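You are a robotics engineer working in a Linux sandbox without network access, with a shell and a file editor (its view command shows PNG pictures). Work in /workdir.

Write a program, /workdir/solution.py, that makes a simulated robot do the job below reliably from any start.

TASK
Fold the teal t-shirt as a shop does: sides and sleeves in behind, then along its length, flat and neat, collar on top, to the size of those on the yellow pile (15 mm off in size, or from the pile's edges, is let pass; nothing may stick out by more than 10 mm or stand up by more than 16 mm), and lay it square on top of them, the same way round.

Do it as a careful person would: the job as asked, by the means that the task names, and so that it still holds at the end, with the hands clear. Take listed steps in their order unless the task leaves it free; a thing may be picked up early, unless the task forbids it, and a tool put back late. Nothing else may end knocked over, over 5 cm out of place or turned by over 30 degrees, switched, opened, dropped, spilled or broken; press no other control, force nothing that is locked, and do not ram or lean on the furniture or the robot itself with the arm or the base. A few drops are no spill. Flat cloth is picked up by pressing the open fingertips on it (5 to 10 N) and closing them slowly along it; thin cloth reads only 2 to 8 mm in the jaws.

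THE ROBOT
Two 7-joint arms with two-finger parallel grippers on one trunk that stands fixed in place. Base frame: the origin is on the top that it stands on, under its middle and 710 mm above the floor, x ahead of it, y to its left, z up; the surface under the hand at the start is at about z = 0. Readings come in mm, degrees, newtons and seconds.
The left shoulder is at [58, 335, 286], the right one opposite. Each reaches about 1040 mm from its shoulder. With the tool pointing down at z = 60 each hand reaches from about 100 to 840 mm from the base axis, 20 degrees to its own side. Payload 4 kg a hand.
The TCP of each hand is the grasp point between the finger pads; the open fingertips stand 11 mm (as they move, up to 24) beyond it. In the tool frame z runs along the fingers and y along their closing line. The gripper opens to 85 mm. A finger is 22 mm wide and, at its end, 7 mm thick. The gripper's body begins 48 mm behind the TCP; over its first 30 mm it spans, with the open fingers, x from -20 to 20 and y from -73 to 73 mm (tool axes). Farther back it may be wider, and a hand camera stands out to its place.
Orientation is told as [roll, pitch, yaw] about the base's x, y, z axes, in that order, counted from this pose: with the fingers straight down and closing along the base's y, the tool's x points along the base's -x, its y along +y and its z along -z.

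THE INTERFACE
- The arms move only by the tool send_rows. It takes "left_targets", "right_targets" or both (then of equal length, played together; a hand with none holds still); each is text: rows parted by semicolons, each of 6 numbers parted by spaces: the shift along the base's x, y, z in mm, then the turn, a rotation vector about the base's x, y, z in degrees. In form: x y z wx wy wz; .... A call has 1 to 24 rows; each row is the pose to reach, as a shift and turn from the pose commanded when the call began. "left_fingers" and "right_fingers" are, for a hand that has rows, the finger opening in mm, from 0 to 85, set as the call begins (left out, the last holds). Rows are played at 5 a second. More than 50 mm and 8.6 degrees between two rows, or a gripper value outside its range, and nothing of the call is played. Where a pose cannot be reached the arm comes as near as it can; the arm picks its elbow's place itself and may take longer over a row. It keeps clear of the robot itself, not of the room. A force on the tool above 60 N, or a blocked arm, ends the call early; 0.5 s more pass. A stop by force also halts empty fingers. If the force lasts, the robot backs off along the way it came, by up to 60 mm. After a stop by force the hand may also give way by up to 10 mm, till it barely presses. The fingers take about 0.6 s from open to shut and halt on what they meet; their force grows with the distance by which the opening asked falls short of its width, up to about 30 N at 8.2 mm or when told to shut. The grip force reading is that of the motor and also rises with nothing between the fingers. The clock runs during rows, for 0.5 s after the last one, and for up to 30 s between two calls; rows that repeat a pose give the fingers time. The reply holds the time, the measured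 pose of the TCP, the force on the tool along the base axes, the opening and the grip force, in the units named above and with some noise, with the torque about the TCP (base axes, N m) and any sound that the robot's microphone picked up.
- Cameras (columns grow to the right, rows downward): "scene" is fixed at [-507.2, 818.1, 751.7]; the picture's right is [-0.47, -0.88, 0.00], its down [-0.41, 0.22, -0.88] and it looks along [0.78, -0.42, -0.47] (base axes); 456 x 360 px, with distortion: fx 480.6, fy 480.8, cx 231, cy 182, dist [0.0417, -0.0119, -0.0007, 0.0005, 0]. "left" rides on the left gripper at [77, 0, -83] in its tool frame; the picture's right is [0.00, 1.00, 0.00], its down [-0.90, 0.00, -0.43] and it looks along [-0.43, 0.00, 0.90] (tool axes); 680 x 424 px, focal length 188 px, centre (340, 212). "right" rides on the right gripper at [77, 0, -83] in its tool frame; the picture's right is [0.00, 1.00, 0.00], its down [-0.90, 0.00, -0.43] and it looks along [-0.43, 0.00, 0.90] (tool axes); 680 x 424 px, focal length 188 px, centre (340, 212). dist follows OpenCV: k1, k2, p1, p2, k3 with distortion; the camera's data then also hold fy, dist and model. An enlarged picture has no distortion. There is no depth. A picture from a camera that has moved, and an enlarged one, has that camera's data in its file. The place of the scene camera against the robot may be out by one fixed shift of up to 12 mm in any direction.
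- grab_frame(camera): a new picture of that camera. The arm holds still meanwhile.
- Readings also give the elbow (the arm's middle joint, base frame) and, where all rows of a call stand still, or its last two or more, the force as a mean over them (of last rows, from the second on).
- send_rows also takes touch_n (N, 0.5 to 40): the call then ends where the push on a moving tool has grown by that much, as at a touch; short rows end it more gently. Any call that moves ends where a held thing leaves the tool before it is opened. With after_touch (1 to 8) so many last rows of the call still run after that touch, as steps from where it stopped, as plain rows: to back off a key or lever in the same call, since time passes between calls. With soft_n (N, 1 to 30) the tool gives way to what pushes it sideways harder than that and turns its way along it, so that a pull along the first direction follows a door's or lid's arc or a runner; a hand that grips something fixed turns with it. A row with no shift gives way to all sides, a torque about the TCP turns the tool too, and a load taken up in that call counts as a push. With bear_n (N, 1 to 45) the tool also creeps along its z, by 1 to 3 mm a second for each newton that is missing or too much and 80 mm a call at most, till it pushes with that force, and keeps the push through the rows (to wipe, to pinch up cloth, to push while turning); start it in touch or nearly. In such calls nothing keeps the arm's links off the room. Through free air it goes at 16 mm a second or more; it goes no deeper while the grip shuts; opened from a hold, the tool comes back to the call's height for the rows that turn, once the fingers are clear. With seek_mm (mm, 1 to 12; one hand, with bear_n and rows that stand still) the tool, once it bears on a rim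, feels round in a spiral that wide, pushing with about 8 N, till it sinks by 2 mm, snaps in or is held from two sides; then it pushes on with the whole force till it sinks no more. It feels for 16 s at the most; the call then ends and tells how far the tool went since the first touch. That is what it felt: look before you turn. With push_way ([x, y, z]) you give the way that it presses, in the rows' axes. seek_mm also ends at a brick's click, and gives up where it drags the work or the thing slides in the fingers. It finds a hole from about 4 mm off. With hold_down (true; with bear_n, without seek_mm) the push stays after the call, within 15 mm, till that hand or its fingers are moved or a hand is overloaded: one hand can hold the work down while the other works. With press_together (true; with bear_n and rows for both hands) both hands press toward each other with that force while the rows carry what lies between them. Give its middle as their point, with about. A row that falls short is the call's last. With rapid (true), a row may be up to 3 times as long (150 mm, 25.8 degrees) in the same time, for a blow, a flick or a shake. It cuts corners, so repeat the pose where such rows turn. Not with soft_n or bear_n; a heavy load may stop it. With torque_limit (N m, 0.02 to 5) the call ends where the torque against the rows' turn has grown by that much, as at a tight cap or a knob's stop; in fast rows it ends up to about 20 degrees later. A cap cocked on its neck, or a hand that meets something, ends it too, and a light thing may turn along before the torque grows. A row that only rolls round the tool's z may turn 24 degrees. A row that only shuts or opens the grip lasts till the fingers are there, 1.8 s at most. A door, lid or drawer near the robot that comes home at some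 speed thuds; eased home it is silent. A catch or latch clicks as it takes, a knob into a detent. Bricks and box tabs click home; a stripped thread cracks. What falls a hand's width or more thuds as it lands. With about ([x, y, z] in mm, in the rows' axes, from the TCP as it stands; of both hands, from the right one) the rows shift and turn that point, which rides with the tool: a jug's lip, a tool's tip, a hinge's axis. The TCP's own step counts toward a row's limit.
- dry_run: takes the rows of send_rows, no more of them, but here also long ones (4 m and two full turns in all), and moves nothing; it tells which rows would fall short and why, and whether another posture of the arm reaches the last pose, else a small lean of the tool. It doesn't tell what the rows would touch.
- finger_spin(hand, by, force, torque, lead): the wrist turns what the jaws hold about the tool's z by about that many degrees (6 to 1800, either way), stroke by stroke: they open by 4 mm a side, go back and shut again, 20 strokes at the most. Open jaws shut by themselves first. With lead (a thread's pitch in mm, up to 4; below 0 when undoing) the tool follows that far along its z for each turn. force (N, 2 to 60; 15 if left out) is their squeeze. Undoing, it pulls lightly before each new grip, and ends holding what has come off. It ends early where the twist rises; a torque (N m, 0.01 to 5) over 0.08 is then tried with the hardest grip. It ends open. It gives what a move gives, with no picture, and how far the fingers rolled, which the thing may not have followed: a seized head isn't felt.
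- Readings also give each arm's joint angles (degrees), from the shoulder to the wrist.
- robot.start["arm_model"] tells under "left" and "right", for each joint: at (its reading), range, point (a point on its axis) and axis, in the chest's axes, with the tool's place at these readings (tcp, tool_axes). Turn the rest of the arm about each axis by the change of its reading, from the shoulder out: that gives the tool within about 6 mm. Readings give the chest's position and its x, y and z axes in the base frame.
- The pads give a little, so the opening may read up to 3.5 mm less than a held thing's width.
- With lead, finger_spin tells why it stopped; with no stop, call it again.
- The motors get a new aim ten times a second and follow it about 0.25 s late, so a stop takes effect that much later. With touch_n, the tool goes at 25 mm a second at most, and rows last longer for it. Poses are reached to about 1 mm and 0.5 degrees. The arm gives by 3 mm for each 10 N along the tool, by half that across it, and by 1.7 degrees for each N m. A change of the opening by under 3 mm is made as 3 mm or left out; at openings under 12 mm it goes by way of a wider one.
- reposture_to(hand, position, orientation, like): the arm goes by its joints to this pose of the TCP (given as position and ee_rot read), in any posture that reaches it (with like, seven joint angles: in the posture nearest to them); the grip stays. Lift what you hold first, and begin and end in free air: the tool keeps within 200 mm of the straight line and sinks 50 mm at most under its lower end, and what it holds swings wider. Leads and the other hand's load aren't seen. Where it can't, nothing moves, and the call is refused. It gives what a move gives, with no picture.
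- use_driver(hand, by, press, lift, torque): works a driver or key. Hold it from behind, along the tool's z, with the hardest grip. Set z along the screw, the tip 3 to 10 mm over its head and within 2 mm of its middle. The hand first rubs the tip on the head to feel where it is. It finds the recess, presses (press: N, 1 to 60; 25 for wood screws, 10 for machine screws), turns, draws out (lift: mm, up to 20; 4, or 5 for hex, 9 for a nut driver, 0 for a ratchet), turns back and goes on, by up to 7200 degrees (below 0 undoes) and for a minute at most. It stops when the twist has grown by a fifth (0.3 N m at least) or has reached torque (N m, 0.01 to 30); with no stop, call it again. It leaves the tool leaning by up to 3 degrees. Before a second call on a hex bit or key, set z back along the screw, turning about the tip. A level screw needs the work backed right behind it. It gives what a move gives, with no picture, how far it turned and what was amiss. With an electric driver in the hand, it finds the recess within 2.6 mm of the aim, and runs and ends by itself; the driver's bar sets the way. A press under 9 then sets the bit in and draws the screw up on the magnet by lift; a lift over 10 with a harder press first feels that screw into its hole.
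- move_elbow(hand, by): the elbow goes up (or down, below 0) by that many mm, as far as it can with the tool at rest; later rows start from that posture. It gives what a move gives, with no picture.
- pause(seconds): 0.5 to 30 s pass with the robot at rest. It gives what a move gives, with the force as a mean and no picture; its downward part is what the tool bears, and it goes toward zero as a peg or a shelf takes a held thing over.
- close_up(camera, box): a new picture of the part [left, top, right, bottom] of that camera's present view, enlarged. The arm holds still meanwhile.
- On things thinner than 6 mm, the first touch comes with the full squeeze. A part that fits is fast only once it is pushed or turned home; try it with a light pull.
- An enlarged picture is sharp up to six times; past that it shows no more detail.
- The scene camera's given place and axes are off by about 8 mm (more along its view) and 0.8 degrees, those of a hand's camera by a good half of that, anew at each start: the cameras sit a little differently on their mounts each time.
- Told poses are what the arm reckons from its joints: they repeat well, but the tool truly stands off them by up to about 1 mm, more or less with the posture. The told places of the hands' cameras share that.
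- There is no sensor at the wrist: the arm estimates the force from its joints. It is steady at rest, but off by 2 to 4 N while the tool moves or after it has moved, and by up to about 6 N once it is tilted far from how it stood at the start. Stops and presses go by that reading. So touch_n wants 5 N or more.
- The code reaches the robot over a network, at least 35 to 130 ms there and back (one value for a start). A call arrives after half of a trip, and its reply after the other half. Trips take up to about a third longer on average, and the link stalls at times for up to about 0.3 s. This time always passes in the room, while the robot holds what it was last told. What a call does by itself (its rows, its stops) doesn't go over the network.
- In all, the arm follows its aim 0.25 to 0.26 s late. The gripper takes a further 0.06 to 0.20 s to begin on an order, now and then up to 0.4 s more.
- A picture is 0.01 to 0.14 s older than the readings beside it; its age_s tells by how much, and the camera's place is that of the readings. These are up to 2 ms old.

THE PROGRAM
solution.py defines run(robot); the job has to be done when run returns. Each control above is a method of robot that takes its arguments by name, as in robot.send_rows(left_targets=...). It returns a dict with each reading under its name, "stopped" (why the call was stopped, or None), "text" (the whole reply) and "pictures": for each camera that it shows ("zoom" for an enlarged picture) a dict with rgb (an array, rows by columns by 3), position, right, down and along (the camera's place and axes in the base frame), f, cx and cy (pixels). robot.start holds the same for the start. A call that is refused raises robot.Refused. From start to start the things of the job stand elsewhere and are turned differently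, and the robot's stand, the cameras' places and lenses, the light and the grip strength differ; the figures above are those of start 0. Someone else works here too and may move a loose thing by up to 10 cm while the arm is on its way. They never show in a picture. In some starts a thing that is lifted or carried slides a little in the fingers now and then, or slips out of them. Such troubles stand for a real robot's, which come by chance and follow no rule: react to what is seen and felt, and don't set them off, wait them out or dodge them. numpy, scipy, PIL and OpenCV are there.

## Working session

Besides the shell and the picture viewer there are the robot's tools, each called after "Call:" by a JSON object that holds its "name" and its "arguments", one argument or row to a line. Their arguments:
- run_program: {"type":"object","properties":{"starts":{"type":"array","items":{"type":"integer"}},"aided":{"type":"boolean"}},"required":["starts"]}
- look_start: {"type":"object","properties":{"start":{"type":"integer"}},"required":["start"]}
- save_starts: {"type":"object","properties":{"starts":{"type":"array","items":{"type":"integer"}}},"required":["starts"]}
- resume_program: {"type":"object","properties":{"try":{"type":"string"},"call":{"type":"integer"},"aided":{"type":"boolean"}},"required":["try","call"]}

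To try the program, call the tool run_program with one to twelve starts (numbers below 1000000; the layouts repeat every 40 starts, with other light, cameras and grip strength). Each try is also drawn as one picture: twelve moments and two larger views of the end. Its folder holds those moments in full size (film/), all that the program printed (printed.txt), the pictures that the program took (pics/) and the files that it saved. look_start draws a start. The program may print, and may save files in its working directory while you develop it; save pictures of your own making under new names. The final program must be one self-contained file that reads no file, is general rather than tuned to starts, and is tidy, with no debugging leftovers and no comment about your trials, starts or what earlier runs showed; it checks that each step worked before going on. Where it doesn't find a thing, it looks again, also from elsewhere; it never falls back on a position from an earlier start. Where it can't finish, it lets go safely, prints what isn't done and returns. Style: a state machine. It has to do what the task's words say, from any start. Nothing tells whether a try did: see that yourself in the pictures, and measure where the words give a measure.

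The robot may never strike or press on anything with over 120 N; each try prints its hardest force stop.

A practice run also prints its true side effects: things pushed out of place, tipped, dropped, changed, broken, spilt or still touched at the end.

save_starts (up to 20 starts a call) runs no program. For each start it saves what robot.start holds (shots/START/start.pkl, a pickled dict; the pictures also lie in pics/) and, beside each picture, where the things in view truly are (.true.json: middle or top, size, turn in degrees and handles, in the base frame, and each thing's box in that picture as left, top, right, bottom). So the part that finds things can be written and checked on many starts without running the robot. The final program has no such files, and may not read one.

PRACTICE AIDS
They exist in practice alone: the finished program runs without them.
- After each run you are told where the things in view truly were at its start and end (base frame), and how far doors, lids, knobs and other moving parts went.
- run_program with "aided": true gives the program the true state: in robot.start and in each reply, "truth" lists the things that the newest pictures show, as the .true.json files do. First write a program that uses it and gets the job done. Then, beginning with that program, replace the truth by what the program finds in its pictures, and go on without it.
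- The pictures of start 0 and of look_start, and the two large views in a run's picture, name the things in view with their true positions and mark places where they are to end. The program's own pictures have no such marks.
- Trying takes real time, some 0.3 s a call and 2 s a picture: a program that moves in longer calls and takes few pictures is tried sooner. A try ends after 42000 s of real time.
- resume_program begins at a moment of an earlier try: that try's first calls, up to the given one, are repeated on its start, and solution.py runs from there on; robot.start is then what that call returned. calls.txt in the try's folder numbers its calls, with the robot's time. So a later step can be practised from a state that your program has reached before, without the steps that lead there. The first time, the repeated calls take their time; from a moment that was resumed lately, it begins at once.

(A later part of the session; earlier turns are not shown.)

Call:
{"name": "run_program", "arguments": {
  "starts": [2001,2002,2005,2008,2009,2010,2016,2017,2018,2021,2025,2027]
}}

```text
start 2001: the program ran to its end; ended at 257 s after 97 calls; force stops 0; side effects: none; picture: runs/036_start2001/film.png
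truly, at the start (base frame, mm): teal t-shirt middle [319.0, -3.0, 2.0], its own corners (two of the hem, then the upper outer ends) [[118.0, 153.0, 2.0], [109.0, -148.0, 3.0], [413.0, -236.0, 3.0], [426.0, 224.0, 3.0]], the middle of its top edge [499.0, -8.0, 2.0], 100% lying open; window handle middle [799.0, 106.0, 367.0], turned to 0.0 degrees (shut 0.0, open 90.0); yellow shampoo bar box middle [330.0, -343.0, 15.0], turned -93.0 degrees; purple scalp oil box middle [410.0, -410.0, 17.0], turned -88.0 degrees; green curl butter jar middle [240.0, -350.0, 21.0], turned -97.0 degrees; folded yellow t-shirt middle [266.0, 372.0, 30.0], turned -114.0 degrees; silver edge balm tin middle [310.0, -435.0, 14.0], turned -81.0 degrees; folded yellow t-shirt middle [258.0, 378.0, 10.0], turned -116.0 degrees; pink hair mask jar middle [220.0, -435.0, 21.0], turned -86.0 degrees
truly, at the end (base frame, mm): teal t-shirt middle [260.0, 372.0, 52.0], its own corners (two of the hem, then the upper outer ends) [[357.0, 354.0, 51.0], [325.0, 303.0, 49.0], [330.0, 387.0, 50.0], [257.0, 323.0, 54.0]], the middle of its top edge [354.0, 348.0, 52.0], 28% lying open; folded yellow t-shirt middle [266.0, 372.0, 30.0], turned -114.0 degrees; folded yellow t-shirt middle [258.0, 378.0, 10.0], turned -116.0 degrees
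truly, parts that move: window handle turns from 0 (shut) to 90 (open) degrees: 0 at the start, 0 to 0 on the way, 0 at the end
The teal shirt lies folded on the yellow pile, within 7 mm of its outline.

start 2002: the program ran to its end; ended at 258 s after 90 calls; force stops 0; side effects: none; picture: runs/036_start2002/film.png
truly, at the start (base frame, mm): teal t-shirt middle [380.0, 240.0, 2.0], its own corners (two of the hem, then the upper outer ends) [[165.0, 376.0, 2.0], [186.0, 76.0, 3.0], [497.0, 17.0, 3.0], [465.0, 477.0, 3.0]], the middle of its top edge [560.0, 253.0, 2.0], 100% lying open; yellow shampoo bar box middle [330.0, -143.0, 15.0], turned -93.0 degrees; green curl butter jar middle [240.0, -150.0, 21.0], turned -97.0 degrees; purple scalp oil box middle [410.0, -210.0, 17.0], turned -88.0 degrees; folded yellow t-shirt middle [192.0, 534.0, 30.0], turned -88.0 degrees; silver edge balm tin middle [310.0, -235.0, 14.0], turned -81.0 degrees; folded yellow t-shirt middle [186.0, 539.0, 10.0], turned -91.0 degrees; pink hair mask jar middle [220.0, -235.0, 21.0], turned -86.0 degrees
truly, at the end (base frame, mm): teal t-shirt middle [190.0, 531.0, 53.0], its own corners (two of the hem, then the upper outer ends) [[283.0, 558.0, 50.0], [280.0, 504.0, 54.0], [242.0, 548.0, 48.0], [233.0, 475.0, 56.0]], the middle of its top edge [286.0, 530.0, 54.0], 27% lying open; folded yellow t-shirt middle [192.0, 534.0, 30.0], turned -88.0 degrees; folded yellow t-shirt middle [186.0, 539.0, 10.0], turned -91.0 degrees
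truly, parts that move: window handle turns from 0 (shut) to 90 (open) degrees: 0 at the start, 0 to 0 on the way, 0 at the end
The teal shirt lies folded on the yellow pile, within 13 mm of its outline.

start 2005: the program ran to its end; ended at 229 s after 93 calls; force stops 0; side effects: none; picture: runs/036_start2005/film.png
truly, at the start (base frame, mm): teal t-shirt middle [391.0, 97.0, 2.0], its own corners (two of the hem, then the upper outer ends) [[164.0, 212.0, 2.0], [213.0, -85.0, 3.0], [528.0, -114.0, 3.0], [453.0, 340.0, 3.0]], the middle of its top edge [569.0, 126.0, 2.0], 100% lying open; folded yellow t-shirt middle [237.0, 488.0, 30.0], turned -103.0 degrees; yellow shampoo bar box middle [330.0, -243.0, 15.0], turned -93.0 degrees; folded yellow t-shirt middle [230.0, 493.0, 10.0], turned -105.0 degrees; green curl butter jar middle [240.0, -250.0, 21.0], turned -97.0 degrees; window handle middle [799.0, 206.0, 367.0], turned to 0.0 degrees (shut 0.0, open 90.0); purple scalp oil box middle [410.0, -310.0, 17.0], turned -88.0 degrees; silver edge balm tin middle [310.0, -335.0, 14.0], turned -81.0 degrees
truly, at the end (base frame, mm): teal t-shirt middle [231.0, 488.0, 52.0], its own corners (two of the hem, then the upper outer ends) [[330.0, 489.0, 55.0], [315.0, 438.0, 48.0], [295.0, 504.0, 50.0], [245.0, 428.0, 60.0]], the middle of its top edge [324.0, 473.0, 55.0], 27% lying open; folded yellow t-shirt middle [237.0, 488.0, 30.0], turned -103.0 degrees; folded yellow t-shirt middle [230.0, 493.0, 10.0], turned -105.0 degrees
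truly, parts that move: window handle turns from 0 (shut) to 90 (open) degrees: 0 at the start, 0 to 0 on the way, 0 at the end
The teal shirt lies folded on the yellow pile, within 4 mm of its outline.

start 2008: the program ran to its end; ended at 274 s after 94 calls; force stops 0; side effects: none; picture: runs/036_start2008/film.png
truly, at the start (base frame, mm): teal t-shirt middle [330.0, -10.0, 2.0], its own corners (two of the hem, then the upper outer ends) [[115.0, 126.0, 2.0], [136.0, -174.0, 3.0], [447.0, -233.0, 3.0], [415.0, 227.0, 3.0]], the middle of its top edge [510.0, 3.0, 2.0], 100% lying open; window handle middle [749.0, 56.0, 367.0], turned to 0.0 degrees (shut 0.0, open 90.0); folded yellow t-shirt middle [262.0, 332.0, 30.0], turned -77.0 degrees; folded yellow t-shirt middle [255.0, 339.0, 10.0], turned -79.0 degrees; yellow shampoo bar box middle [280.0, -393.0, 15.0], turned -93.0 degrees; purple scalp oil box middle [360.0, -460.0, 17.0], turned -88.0 degrees
truly, at the end (base frame, mm): teal t-shirt middle [253.0, 327.0, 52.0], its own corners (two of the hem, then the upper outer ends) [[340.0, 374.0, 49.0], [343.0, 312.0, 49.0], [297.0, 382.0, 50.0], [278.0, 284.0, 54.0]], the middle of its top edge [347.0, 352.0, 48.0], 27% lying open; folded yellow t-shirt middle [262.0, 332.0, 30.0], turned -77.0 degrees; folded yellow t-shirt middle [255.0, 339.0, 10.0], turned -79.0 degrees
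truly, parts that move: window handle turns from 0 (shut) to 90 (open) degrees: 0 at the start, 0 to 0 on the way, 0 at the end; window sash turns from 0 (shut) to 80 (open) degrees: 0 at the start, 0 to 0 on the way, 0 at the end
The teal shirt lies folded on the yellow pile, within 8 mm of its outline.

start 2009: the program ran to its end; ended at 246 s after 93 calls; force stops 0; side effects: none; picture: runs/036_start2009/film.png
truly, at the start (base frame, mm): teal t-shirt middle [326.0, 94.0, 2.0], its own corners (two of the hem, then the upper outer ends) [[98.0, 208.0, 2.0], [149.0, -89.0, 2.0], [464.0, -116.0, 3.0], [387.0, 338.0, 3.0]], the middle of its top edge [503.0, 124.0, 2.0], 100% lying open; window handle middle [749.0, 206.0, 367.0], turned to 0.0 degrees (shut 0.0, open 90.0); folded yellow t-shirt middle [261.0, 485.0, 30.0], turned -100.0 degrees; folded yellow t-shirt middle [254.0, 491.0, 10.0], turned -103.0 degrees; yellow shampoo bar box middle [280.0, -243.0, 15.0], turned -93.0 degrees
truly, at the end (base frame, mm): teal t-shirt middle [254.0, 483.0, 52.0], its own corners (two of the hem, then the upper outer ends) [[362.0, 531.0, 44.0], [340.0, 448.0, 48.0], [328.0, 487.0, 46.0], [266.0, 437.0, 56.0]], the middle of its top edge [346.0, 471.0, 48.0], 28% lying open; folded yellow t-shirt middle [261.0, 485.0, 30.0], turned -100.0 degrees; folded yellow t-shirt middle [254.0, 491.0, 10.0], turned -103.0 degrees
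truly, parts that move: window handle turns from 0 (shut) to 90 (open) degrees: 0 at the start, 0 to 0 on the way, 0 at the end; brown carton left bottom flap turns from 90 (shut) to 0 (open) degrees: 0 at the start, 0 to 0 on the way, 0 at the end
The teal shirt lies folded on the yellow pile, within 13 mm of its outline.

start 2010: the program ran to its end; ended at 240 s after 93 calls; force stops 0; side effects: none; picture: runs/036_start2010/film.png
truly, at the start (base frame, mm): teal t-shirt middle [384.0, -20.0, 2.0], its own corners (two of the hem, then the upper outer ends) [[180.0, 132.0, 2.0], [178.0, -170.0, 3.0], [483.0, -251.0, 3.0], [486.0, 209.0, 3.0]], the middle of its top edge [564.0, -21.0, 2.0], 100% lying open; yellow shampoo bar box middle [330.0, -343.0, 15.0], turned -93.0 degrees; folded yellow t-shirt middle [274.0, 399.0, 30.0], turned -85.0 degrees; purple scalp oil box middle [410.0, -410.0, 17.0], turned -88.0 degrees; folded yellow t-shirt middle [267.0, 405.0, 10.0], turned -88.0 degrees; green curl butter jar middle [240.0, -350.0, 21.0], turned -97.0 degrees; silver edge balm tin middle [310.0, -435.0, 14.0], turned -81.0 degrees
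truly, at the end (base frame, mm): teal t-shirt middle [264.0, 398.0, 53.0], its own corners (two of the hem, then the upper outer ends) [[362.0, 423.0, 54.0], [354.0, 386.0, 57.0], [307.0, 448.0, 51.0], [279.0, 360.0, 58.0]], the middle of its top edge [361.0, 407.0, 58.0], 26% lying open; folded yellow t-shirt middle [273.0, 399.0, 30.0], turned -85.0 degrees; folded yellow t-shirt middle [267.0, 405.0, 10.0], turned -88.0 degrees
truly, parts that move: window handle turns from 0 (shut) to 90 (open) degrees: 0 at the start, 0 to 0 on the way, 0 at the end
The teal shirt lies folded on the yellow pile, within 10 mm of its outline.

start 2016: the program ran to its end; ended at 258 s after 89 calls; force stops 0; side effects: none; picture: runs/036_start2016/film.png
truly, at the start (base frame, mm): teal t-shirt middle [343.0, 239.0, 2.0], its own corners (two of the hem, then the upper outer ends) [[136.0, 387.0, 2.0], [139.0, 86.0, 2.0], [446.0, 10.0, 3.0], [441.0, 470.0, 3.0]], the middle of its top edge [523.0, 241.0, 2.0], 100% lying open; yellow shampoo bar box middle [330.0, -93.0, 15.0], turned -93.0 degrees; green curl butter jar middle [240.0, -100.0, 21.0], turned -97.0 degrees; purple scalp oil box middle [410.0, -160.0, 17.0], turned -88.0 degrees; folded yellow t-shirt middle [206.0, 634.0, 30.0], turned -95.0 degrees; folded yellow t-shirt middle [200.0, 639.0, 10.0], turned -97.0 degrees; silver edge balm tin middle [310.0, -185.0, 14.0], turned -81.0 degrees; pink hair mask jar middle [220.0, -185.0, 21.0], turned -86.0 degrees
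truly, at the end (base frame, mm): teal t-shirt middle [196.0, 632.0, 52.0], its own corners (two of the hem, then the upper outer ends) [[304.0, 654.0, 47.0], [288.0, 605.0, 54.0], [249.0, 651.0, 50.0], [218.0, 570.0, 52.0]], the middle of its top edge [286.0, 627.0, 54.0], 26% lying open; folded yellow t-shirt middle [206.0, 634.0, 30.0], turned -95.0 degrees; folded yellow t-shirt middle [200.0, 639.0, 10.0], turned -97.0 degrees
The teal shirt lies folded on the yellow pile, within 4 mm of its outline.

start 2017: the program ran to its end; ended at 360 s after 106 calls; force stops 0; side effects: none; picture: runs/036_start2017/film.png
truly, at the start (base frame, mm): teal t-shirt middle [363.0, 263.0, 2.0], its own corners (two of the hem, then the upper outer ends) [[147.0, 398.0, 2.0], [170.0, 98.0, 2.0], [481.0, 41.0, 3.0], [446.0, 500.0, 3.0]], the middle of its top edge [543.0, 277.0, 2.0], 100% lying open; yellow shampoo bar box middle [330.0, -93.0, 15.0], turned -93.0 degrees; green curl butter jar middle [240.0, -100.0, 21.0], turned -97.0 degrees; purple scalp oil box middle [410.0, -160.0, 17.0], turned -88.0 degrees; silver edge balm tin middle [310.0, -185.0, 14.0], turned -81.0 degrees; folded yellow t-shirt middle [281.0, 648.0, 30.0], turned -84.0 degrees; folded yellow t-shirt middle [275.0, 654.0, 10.0], turned -87.0 degrees; pink hair mask jar middle [220.0, -185.0, 21.0], turned -86.0 degrees; brown carton left top flap middle [395.0, -340.0, 10.0], turned to 0.0 degrees (shut 90.0, open 0.0); brown carton left wall middle [310.0, -340.0, 10.0], turned to 2.0 degrees (shut 90.0, open 0.0)
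truly, at the end (base frame, mm): teal t-shirt middle [274.0, 641.0, 52.0], its own corners (two of the hem, then the upper outer ends) [[368.0, 674.0, 48.0], [368.0, 629.0, 48.0], [326.0, 688.0, 50.0], [310.0, 590.0, 59.0]], the middle of its top edge [366.0, 653.0, 51.0], 26% lying open; folded yellow t-shirt middle [280.0, 640.0, 30.0], turned -82.0 degrees; folded yellow t-shirt middle [276.0, 638.0, 10.0], turned -86.0 degrees
truly, parts that move: brown carton left top flap turns from 90 (shut) to 0 (open) degrees: 0 at the start, 0 to 0 on the way, 0 at the end; brown carton left wall turns from 90 (shut) to 0 (open) degrees: 2 at the start, 2 to 2 on the way, 2 at the end; window handle turns from 0 (shut) to 90 (open) degrees: 0 at the start, 0 to 0 on the way, 0 at the end
The teal shirt lies folded on the yellow pile, within 5 mm of its outline.

start 2018: the program ran to its end; ended at 219 s after 90 calls; force stops 0; side effects: none; picture: runs/036_start2018/film.png
truly, at the start (base frame, mm): teal t-shirt middle [513.0, 66.0, 2.0], its own corners (two of the hem, then the upper outer ends) [[346.0, -126.0, 2.0], [646.0, -151.0, 3.0], [751.0, 147.0, 3.0], [293.0, 186.0, 3.0]], the middle of its top edge [529.0, 245.0, 2.0], 100% lying open; window handle middle [394.0, 499.0, 367.0], turned to 0.0 degrees (shut 0.0, open 90.0); folded yellow t-shirt middle [187.0, -63.0, 30.0], turned 20.0 degrees; folded yellow t-shirt middle [181.0, -71.0, 10.0], turned 17.0 degrees; window sash middle [543.0, 572.0, 680.0], turned to 0.0 degrees (shut 0.0, open 80.0)
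truly, at the end (base frame, mm): teal t-shirt middle [189.0, -68.0, 51.0], its own corners (two of the hem, then the upper outer ends) [[111.0, 9.0, 48.0], [175.0, 27.0, 51.0], [142.0, -34.0, 49.0], [226.0, -25.0, 54.0]], the middle of its top edge [154.0, 18.0, 51.0], 27% lying open; folded yellow t-shirt middle [187.0, -63.0, 30.0], turned 20.0 degrees; folded yellow t-shirt middle [181.0, -71.0, 10.0], turned 17.0 degrees
truly, parts that move: window handle turns from 0 (shut) to 90 (open) degrees: 0 at the start, 0 to 0 on the way, 0 at the end; window sash turns from 0 (shut) to 80 (open) degrees: 0 at the start, 0 to 0 on the way, 0 at the end
The teal shirt lies folded on the yellow pile, within 3 mm of its outline.

start 2021: the program ran to its end; ended at 256 s after 91 calls; force stops 0; side effects: none; picture: runs/036_start2021/film.png
truly, at the start (base frame, mm): teal t-shirt middle [283.0, -58.0, 2.0], its own corners (two of the hem, then the upper outer ends) [[82.0, 98.0, 2.0], [73.0, -203.0, 3.0], [377.0, -291.0, 3.0], [391.0, 169.0, 3.0]], the middle of its top edge [463.0, -64.0, 2.0], 100% lying open; window handle middle [749.0, 56.0, 367.0], turned to 0.0 degrees (shut 0.0, open 90.0); folded yellow t-shirt middle [281.0, 351.0, 30.0], turned -79.0 degrees; folded yellow t-shirt middle [274.0, 358.0, 10.0], turned -82.0 degrees; yellow shampoo bar box middle [280.0, -393.0, 15.0], turned -93.0 degrees; purple scalp oil box middle [360.0, -460.0, 17.0], turned -88.0 degrees
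truly, at the end (base frame, mm): teal t-shirt middle [268.0, 350.0, 53.0], its own corners (two of the hem, then the upper outer ends) [[363.0, 398.0, 54.0], [359.0, 358.0, 57.0], [294.0, 403.0, 52.0], [288.0, 303.0, 57.0]], the middle of its top edge [361.0, 371.0, 58.0], 26% lying open; folded yellow t-shirt middle [281.0, 351.0, 30.0], turned -79.0 degrees; folded yellow t-shirt middle [274.0, 358.0, 10.0], turned -82.0 degrees
truly, parts that move: window handle turns from 0 (shut) to 90 (open) degrees: 0 at the start, 0 to 0 on the way, 0 at the end; brown carton left top flap turns from 90 (shut) to 0 (open) degrees: 0 at the start, 0 to 0 on the way, 0 at the end; brown carton left bottom flap turns from 90 (shut) to 0 (open) degrees: 0 at the start, 0 to 0 on the way, 0 at the end; brown carton left wall turns from 90 (shut) to 0 (open) degrees: 2 at the start, 2 to 2 on the way, 2 at the end; brown carton front top flap turns from 90 (shut) to 0 (open) degrees: 0 at the start, 0 to 0 on the way, 0 at the end
The teal shirt lies folded on the yellow pile, within 13 mm of its outline.

start 2025: the program ran to its end; ended at 240 s after 92 calls; force stops 0; side effects: none; picture: runs/036_start2025/film.png
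truly, at the start (base frame, mm): teal t-shirt middle [516.0, 64.0, 2.0], its own corners (two of the hem, then the upper outer ends) [[371.0, -145.0, 2.0], [672.0, -137.0, 3.0], [743.0, 171.0, 3.0], [283.0, 158.0, 3.0]], the middle of its top edge [511.0, 244.0, 2.0], 100% lying open; window handle middle [394.0, 499.0, 367.0], turned to 0.0 degrees (shut 0.0, open 90.0); folded yellow t-shirt middle [184.0, -56.0, 30.0], turned 11.0 degrees; folded yellow t-shirt middle [177.0, -63.0, 10.0], turned 8.0 degrees
truly, at the end (base frame, mm): teal t-shirt middle [185.0, -63.0, 51.0], its own corners (two of the hem, then the upper outer ends) [[134.0, 27.0, 48.0], [189.0, 35.0, 48.0], [136.0, -19.0, 50.0], [212.0, -28.0, 53.0]], the middle of its top edge [167.0, 28.0, 50.0], 27% lying open; folded yellow t-shirt middle [184.0, -56.0, 30.0], turned 11.0 degrees; folded yellow t-shirt middle [177.0, -63.0, 10.0], turned 8.0 degrees
truly, parts that move: window handle turns from 0 (shut) to 90 (open) degrees: 0 at the start, 0 to 0 on the way, 0 at the end
The teal shirt lies folded on the yellow pile, within 3 mm of its outline.

start 2027: the program ran to its end; ended at 267 s after 92 calls; force stops 0; side effects: none; picture: runs/036_start2027/film.png
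truly, at the start (base frame, mm): teal t-shirt middle [395.0, 132.0, 2.0], its own corners (two of the hem, then the upper outer ends) [[195.0, 289.0, 2.0], [185.0, -12.0, 2.0], [488.0, -102.0, 3.0], [503.0, 358.0, 3.0]], the middle of its top edge [575.0, 126.0, 2.0], 100% lying open; yellow shampoo bar box middle [330.0, -193.0, 15.0], turned -93.0 degrees; green curl butter jar middle [240.0, -200.0, 21.0], turned -97.0 degrees; folded yellow t-shirt middle [291.0, 528.0, 30.0], turned -97.0 degrees; purple scalp oil box middle [410.0, -260.0, 17.0], turned -88.0 degrees; folded yellow t-shirt middle [285.0, 533.0, 10.0], turned -99.0 degrees; silver edge balm tin middle [310.0, -285.0, 14.0], turned -81.0 degrees; pink hair mask jar middle [220.0, -285.0, 21.0], turned -86.0 degrees
truly, at the end (base frame, mm): teal t-shirt middle [280.0, 530.0, 52.0], its own corners (two of the hem, then the upper outer ends) [[382.0, 543.0, 51.0], [376.0, 498.0, 51.0], [323.0, 575.0, 53.0], [286.0, 483.0, 53.0]], the middle of its top edge [371.0, 521.0, 51.0], 26% lying open; folded yellow t-shirt middle [291.0, 528.0, 30.0], turned -97.0 degrees; folded yellow t-shirt middle [285.0, 533.0, 10.0], turned -99.0 degrees
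truly, parts that move: window handle turns from 0 (shut) to 90 (open) degrees: 0 at the start, 0 to 0 on the way, 0 at the end
The teal shirt lies folded on the yellow pile, within 15 mm of its outline.
```

```bash
cd /workdir; ls; ls -d runs/036*; ls runs/036*2009* runs/036*2009*/pics | head -80
```

```text
an.py
an2.py
an3.py
an4.py
an5.py
big.py
build.sh
e1.py
e2.py
e3.py
e4.py
e5.py
e6.py
ed.py
ev.py
exps
hm.py
hm4.py
hue.py
jw.py
kin.py
lay.py
log.txt
lv.py
mall.sh
mk.sh
mock0.py
mock1.py
mock2.py
mont.py
msum.py
om.py
ortho.py
ov.py
pics
pm.py
pv.py
q.py
rep.py
rep2.py
ring.py
rolls.py
rp.py
runs
sc.py
sel.py
shots
solution.py
src
src_011
src_016
src_020
src_021
src_026
src_028
src_035
st.py
start0
su.py
t.py
tips.py
tmp
tp.py
tp2.py
tq.py
tr.py
ts.py
tv.py
v2.py
vw.py
x1.py
x2.py
x3.py
xlib.py
runs/036_start2001
runs/036_start2002
runs/036_start2005
runs/036_start2008
runs/036_start2009
runs/036_start2010
runs/036_start2016
runs/036_start2017
runs/036_start2018
runs/036_start2021
runs/036_start2025
runs/036_start2027
runs/036_start2009:
calls.txt
film
film.png
pics
printed.txt
solution.py

runs/036_start2009/pics:
000_left.json
000_left.png
000_right.json
000_right.png
000_scene.json
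000_scene.png
002_right.json
002_right.png
005_right.json
005_right.png
009_right.json
009_right.png
016_left.json
016_left.png
017_right.json
017_right.png
034_right.json
034_right.png
040_left.json
040_left.png
041_right.json
041_right.png
056_right.json
056_right.png
060_right.json
060_right.png
066_left.json
066_left.png
067_right.json
067_right.png
075_left.json
075_left.png
076_right.json
076_right.png
116_right.json
116_right.png
```

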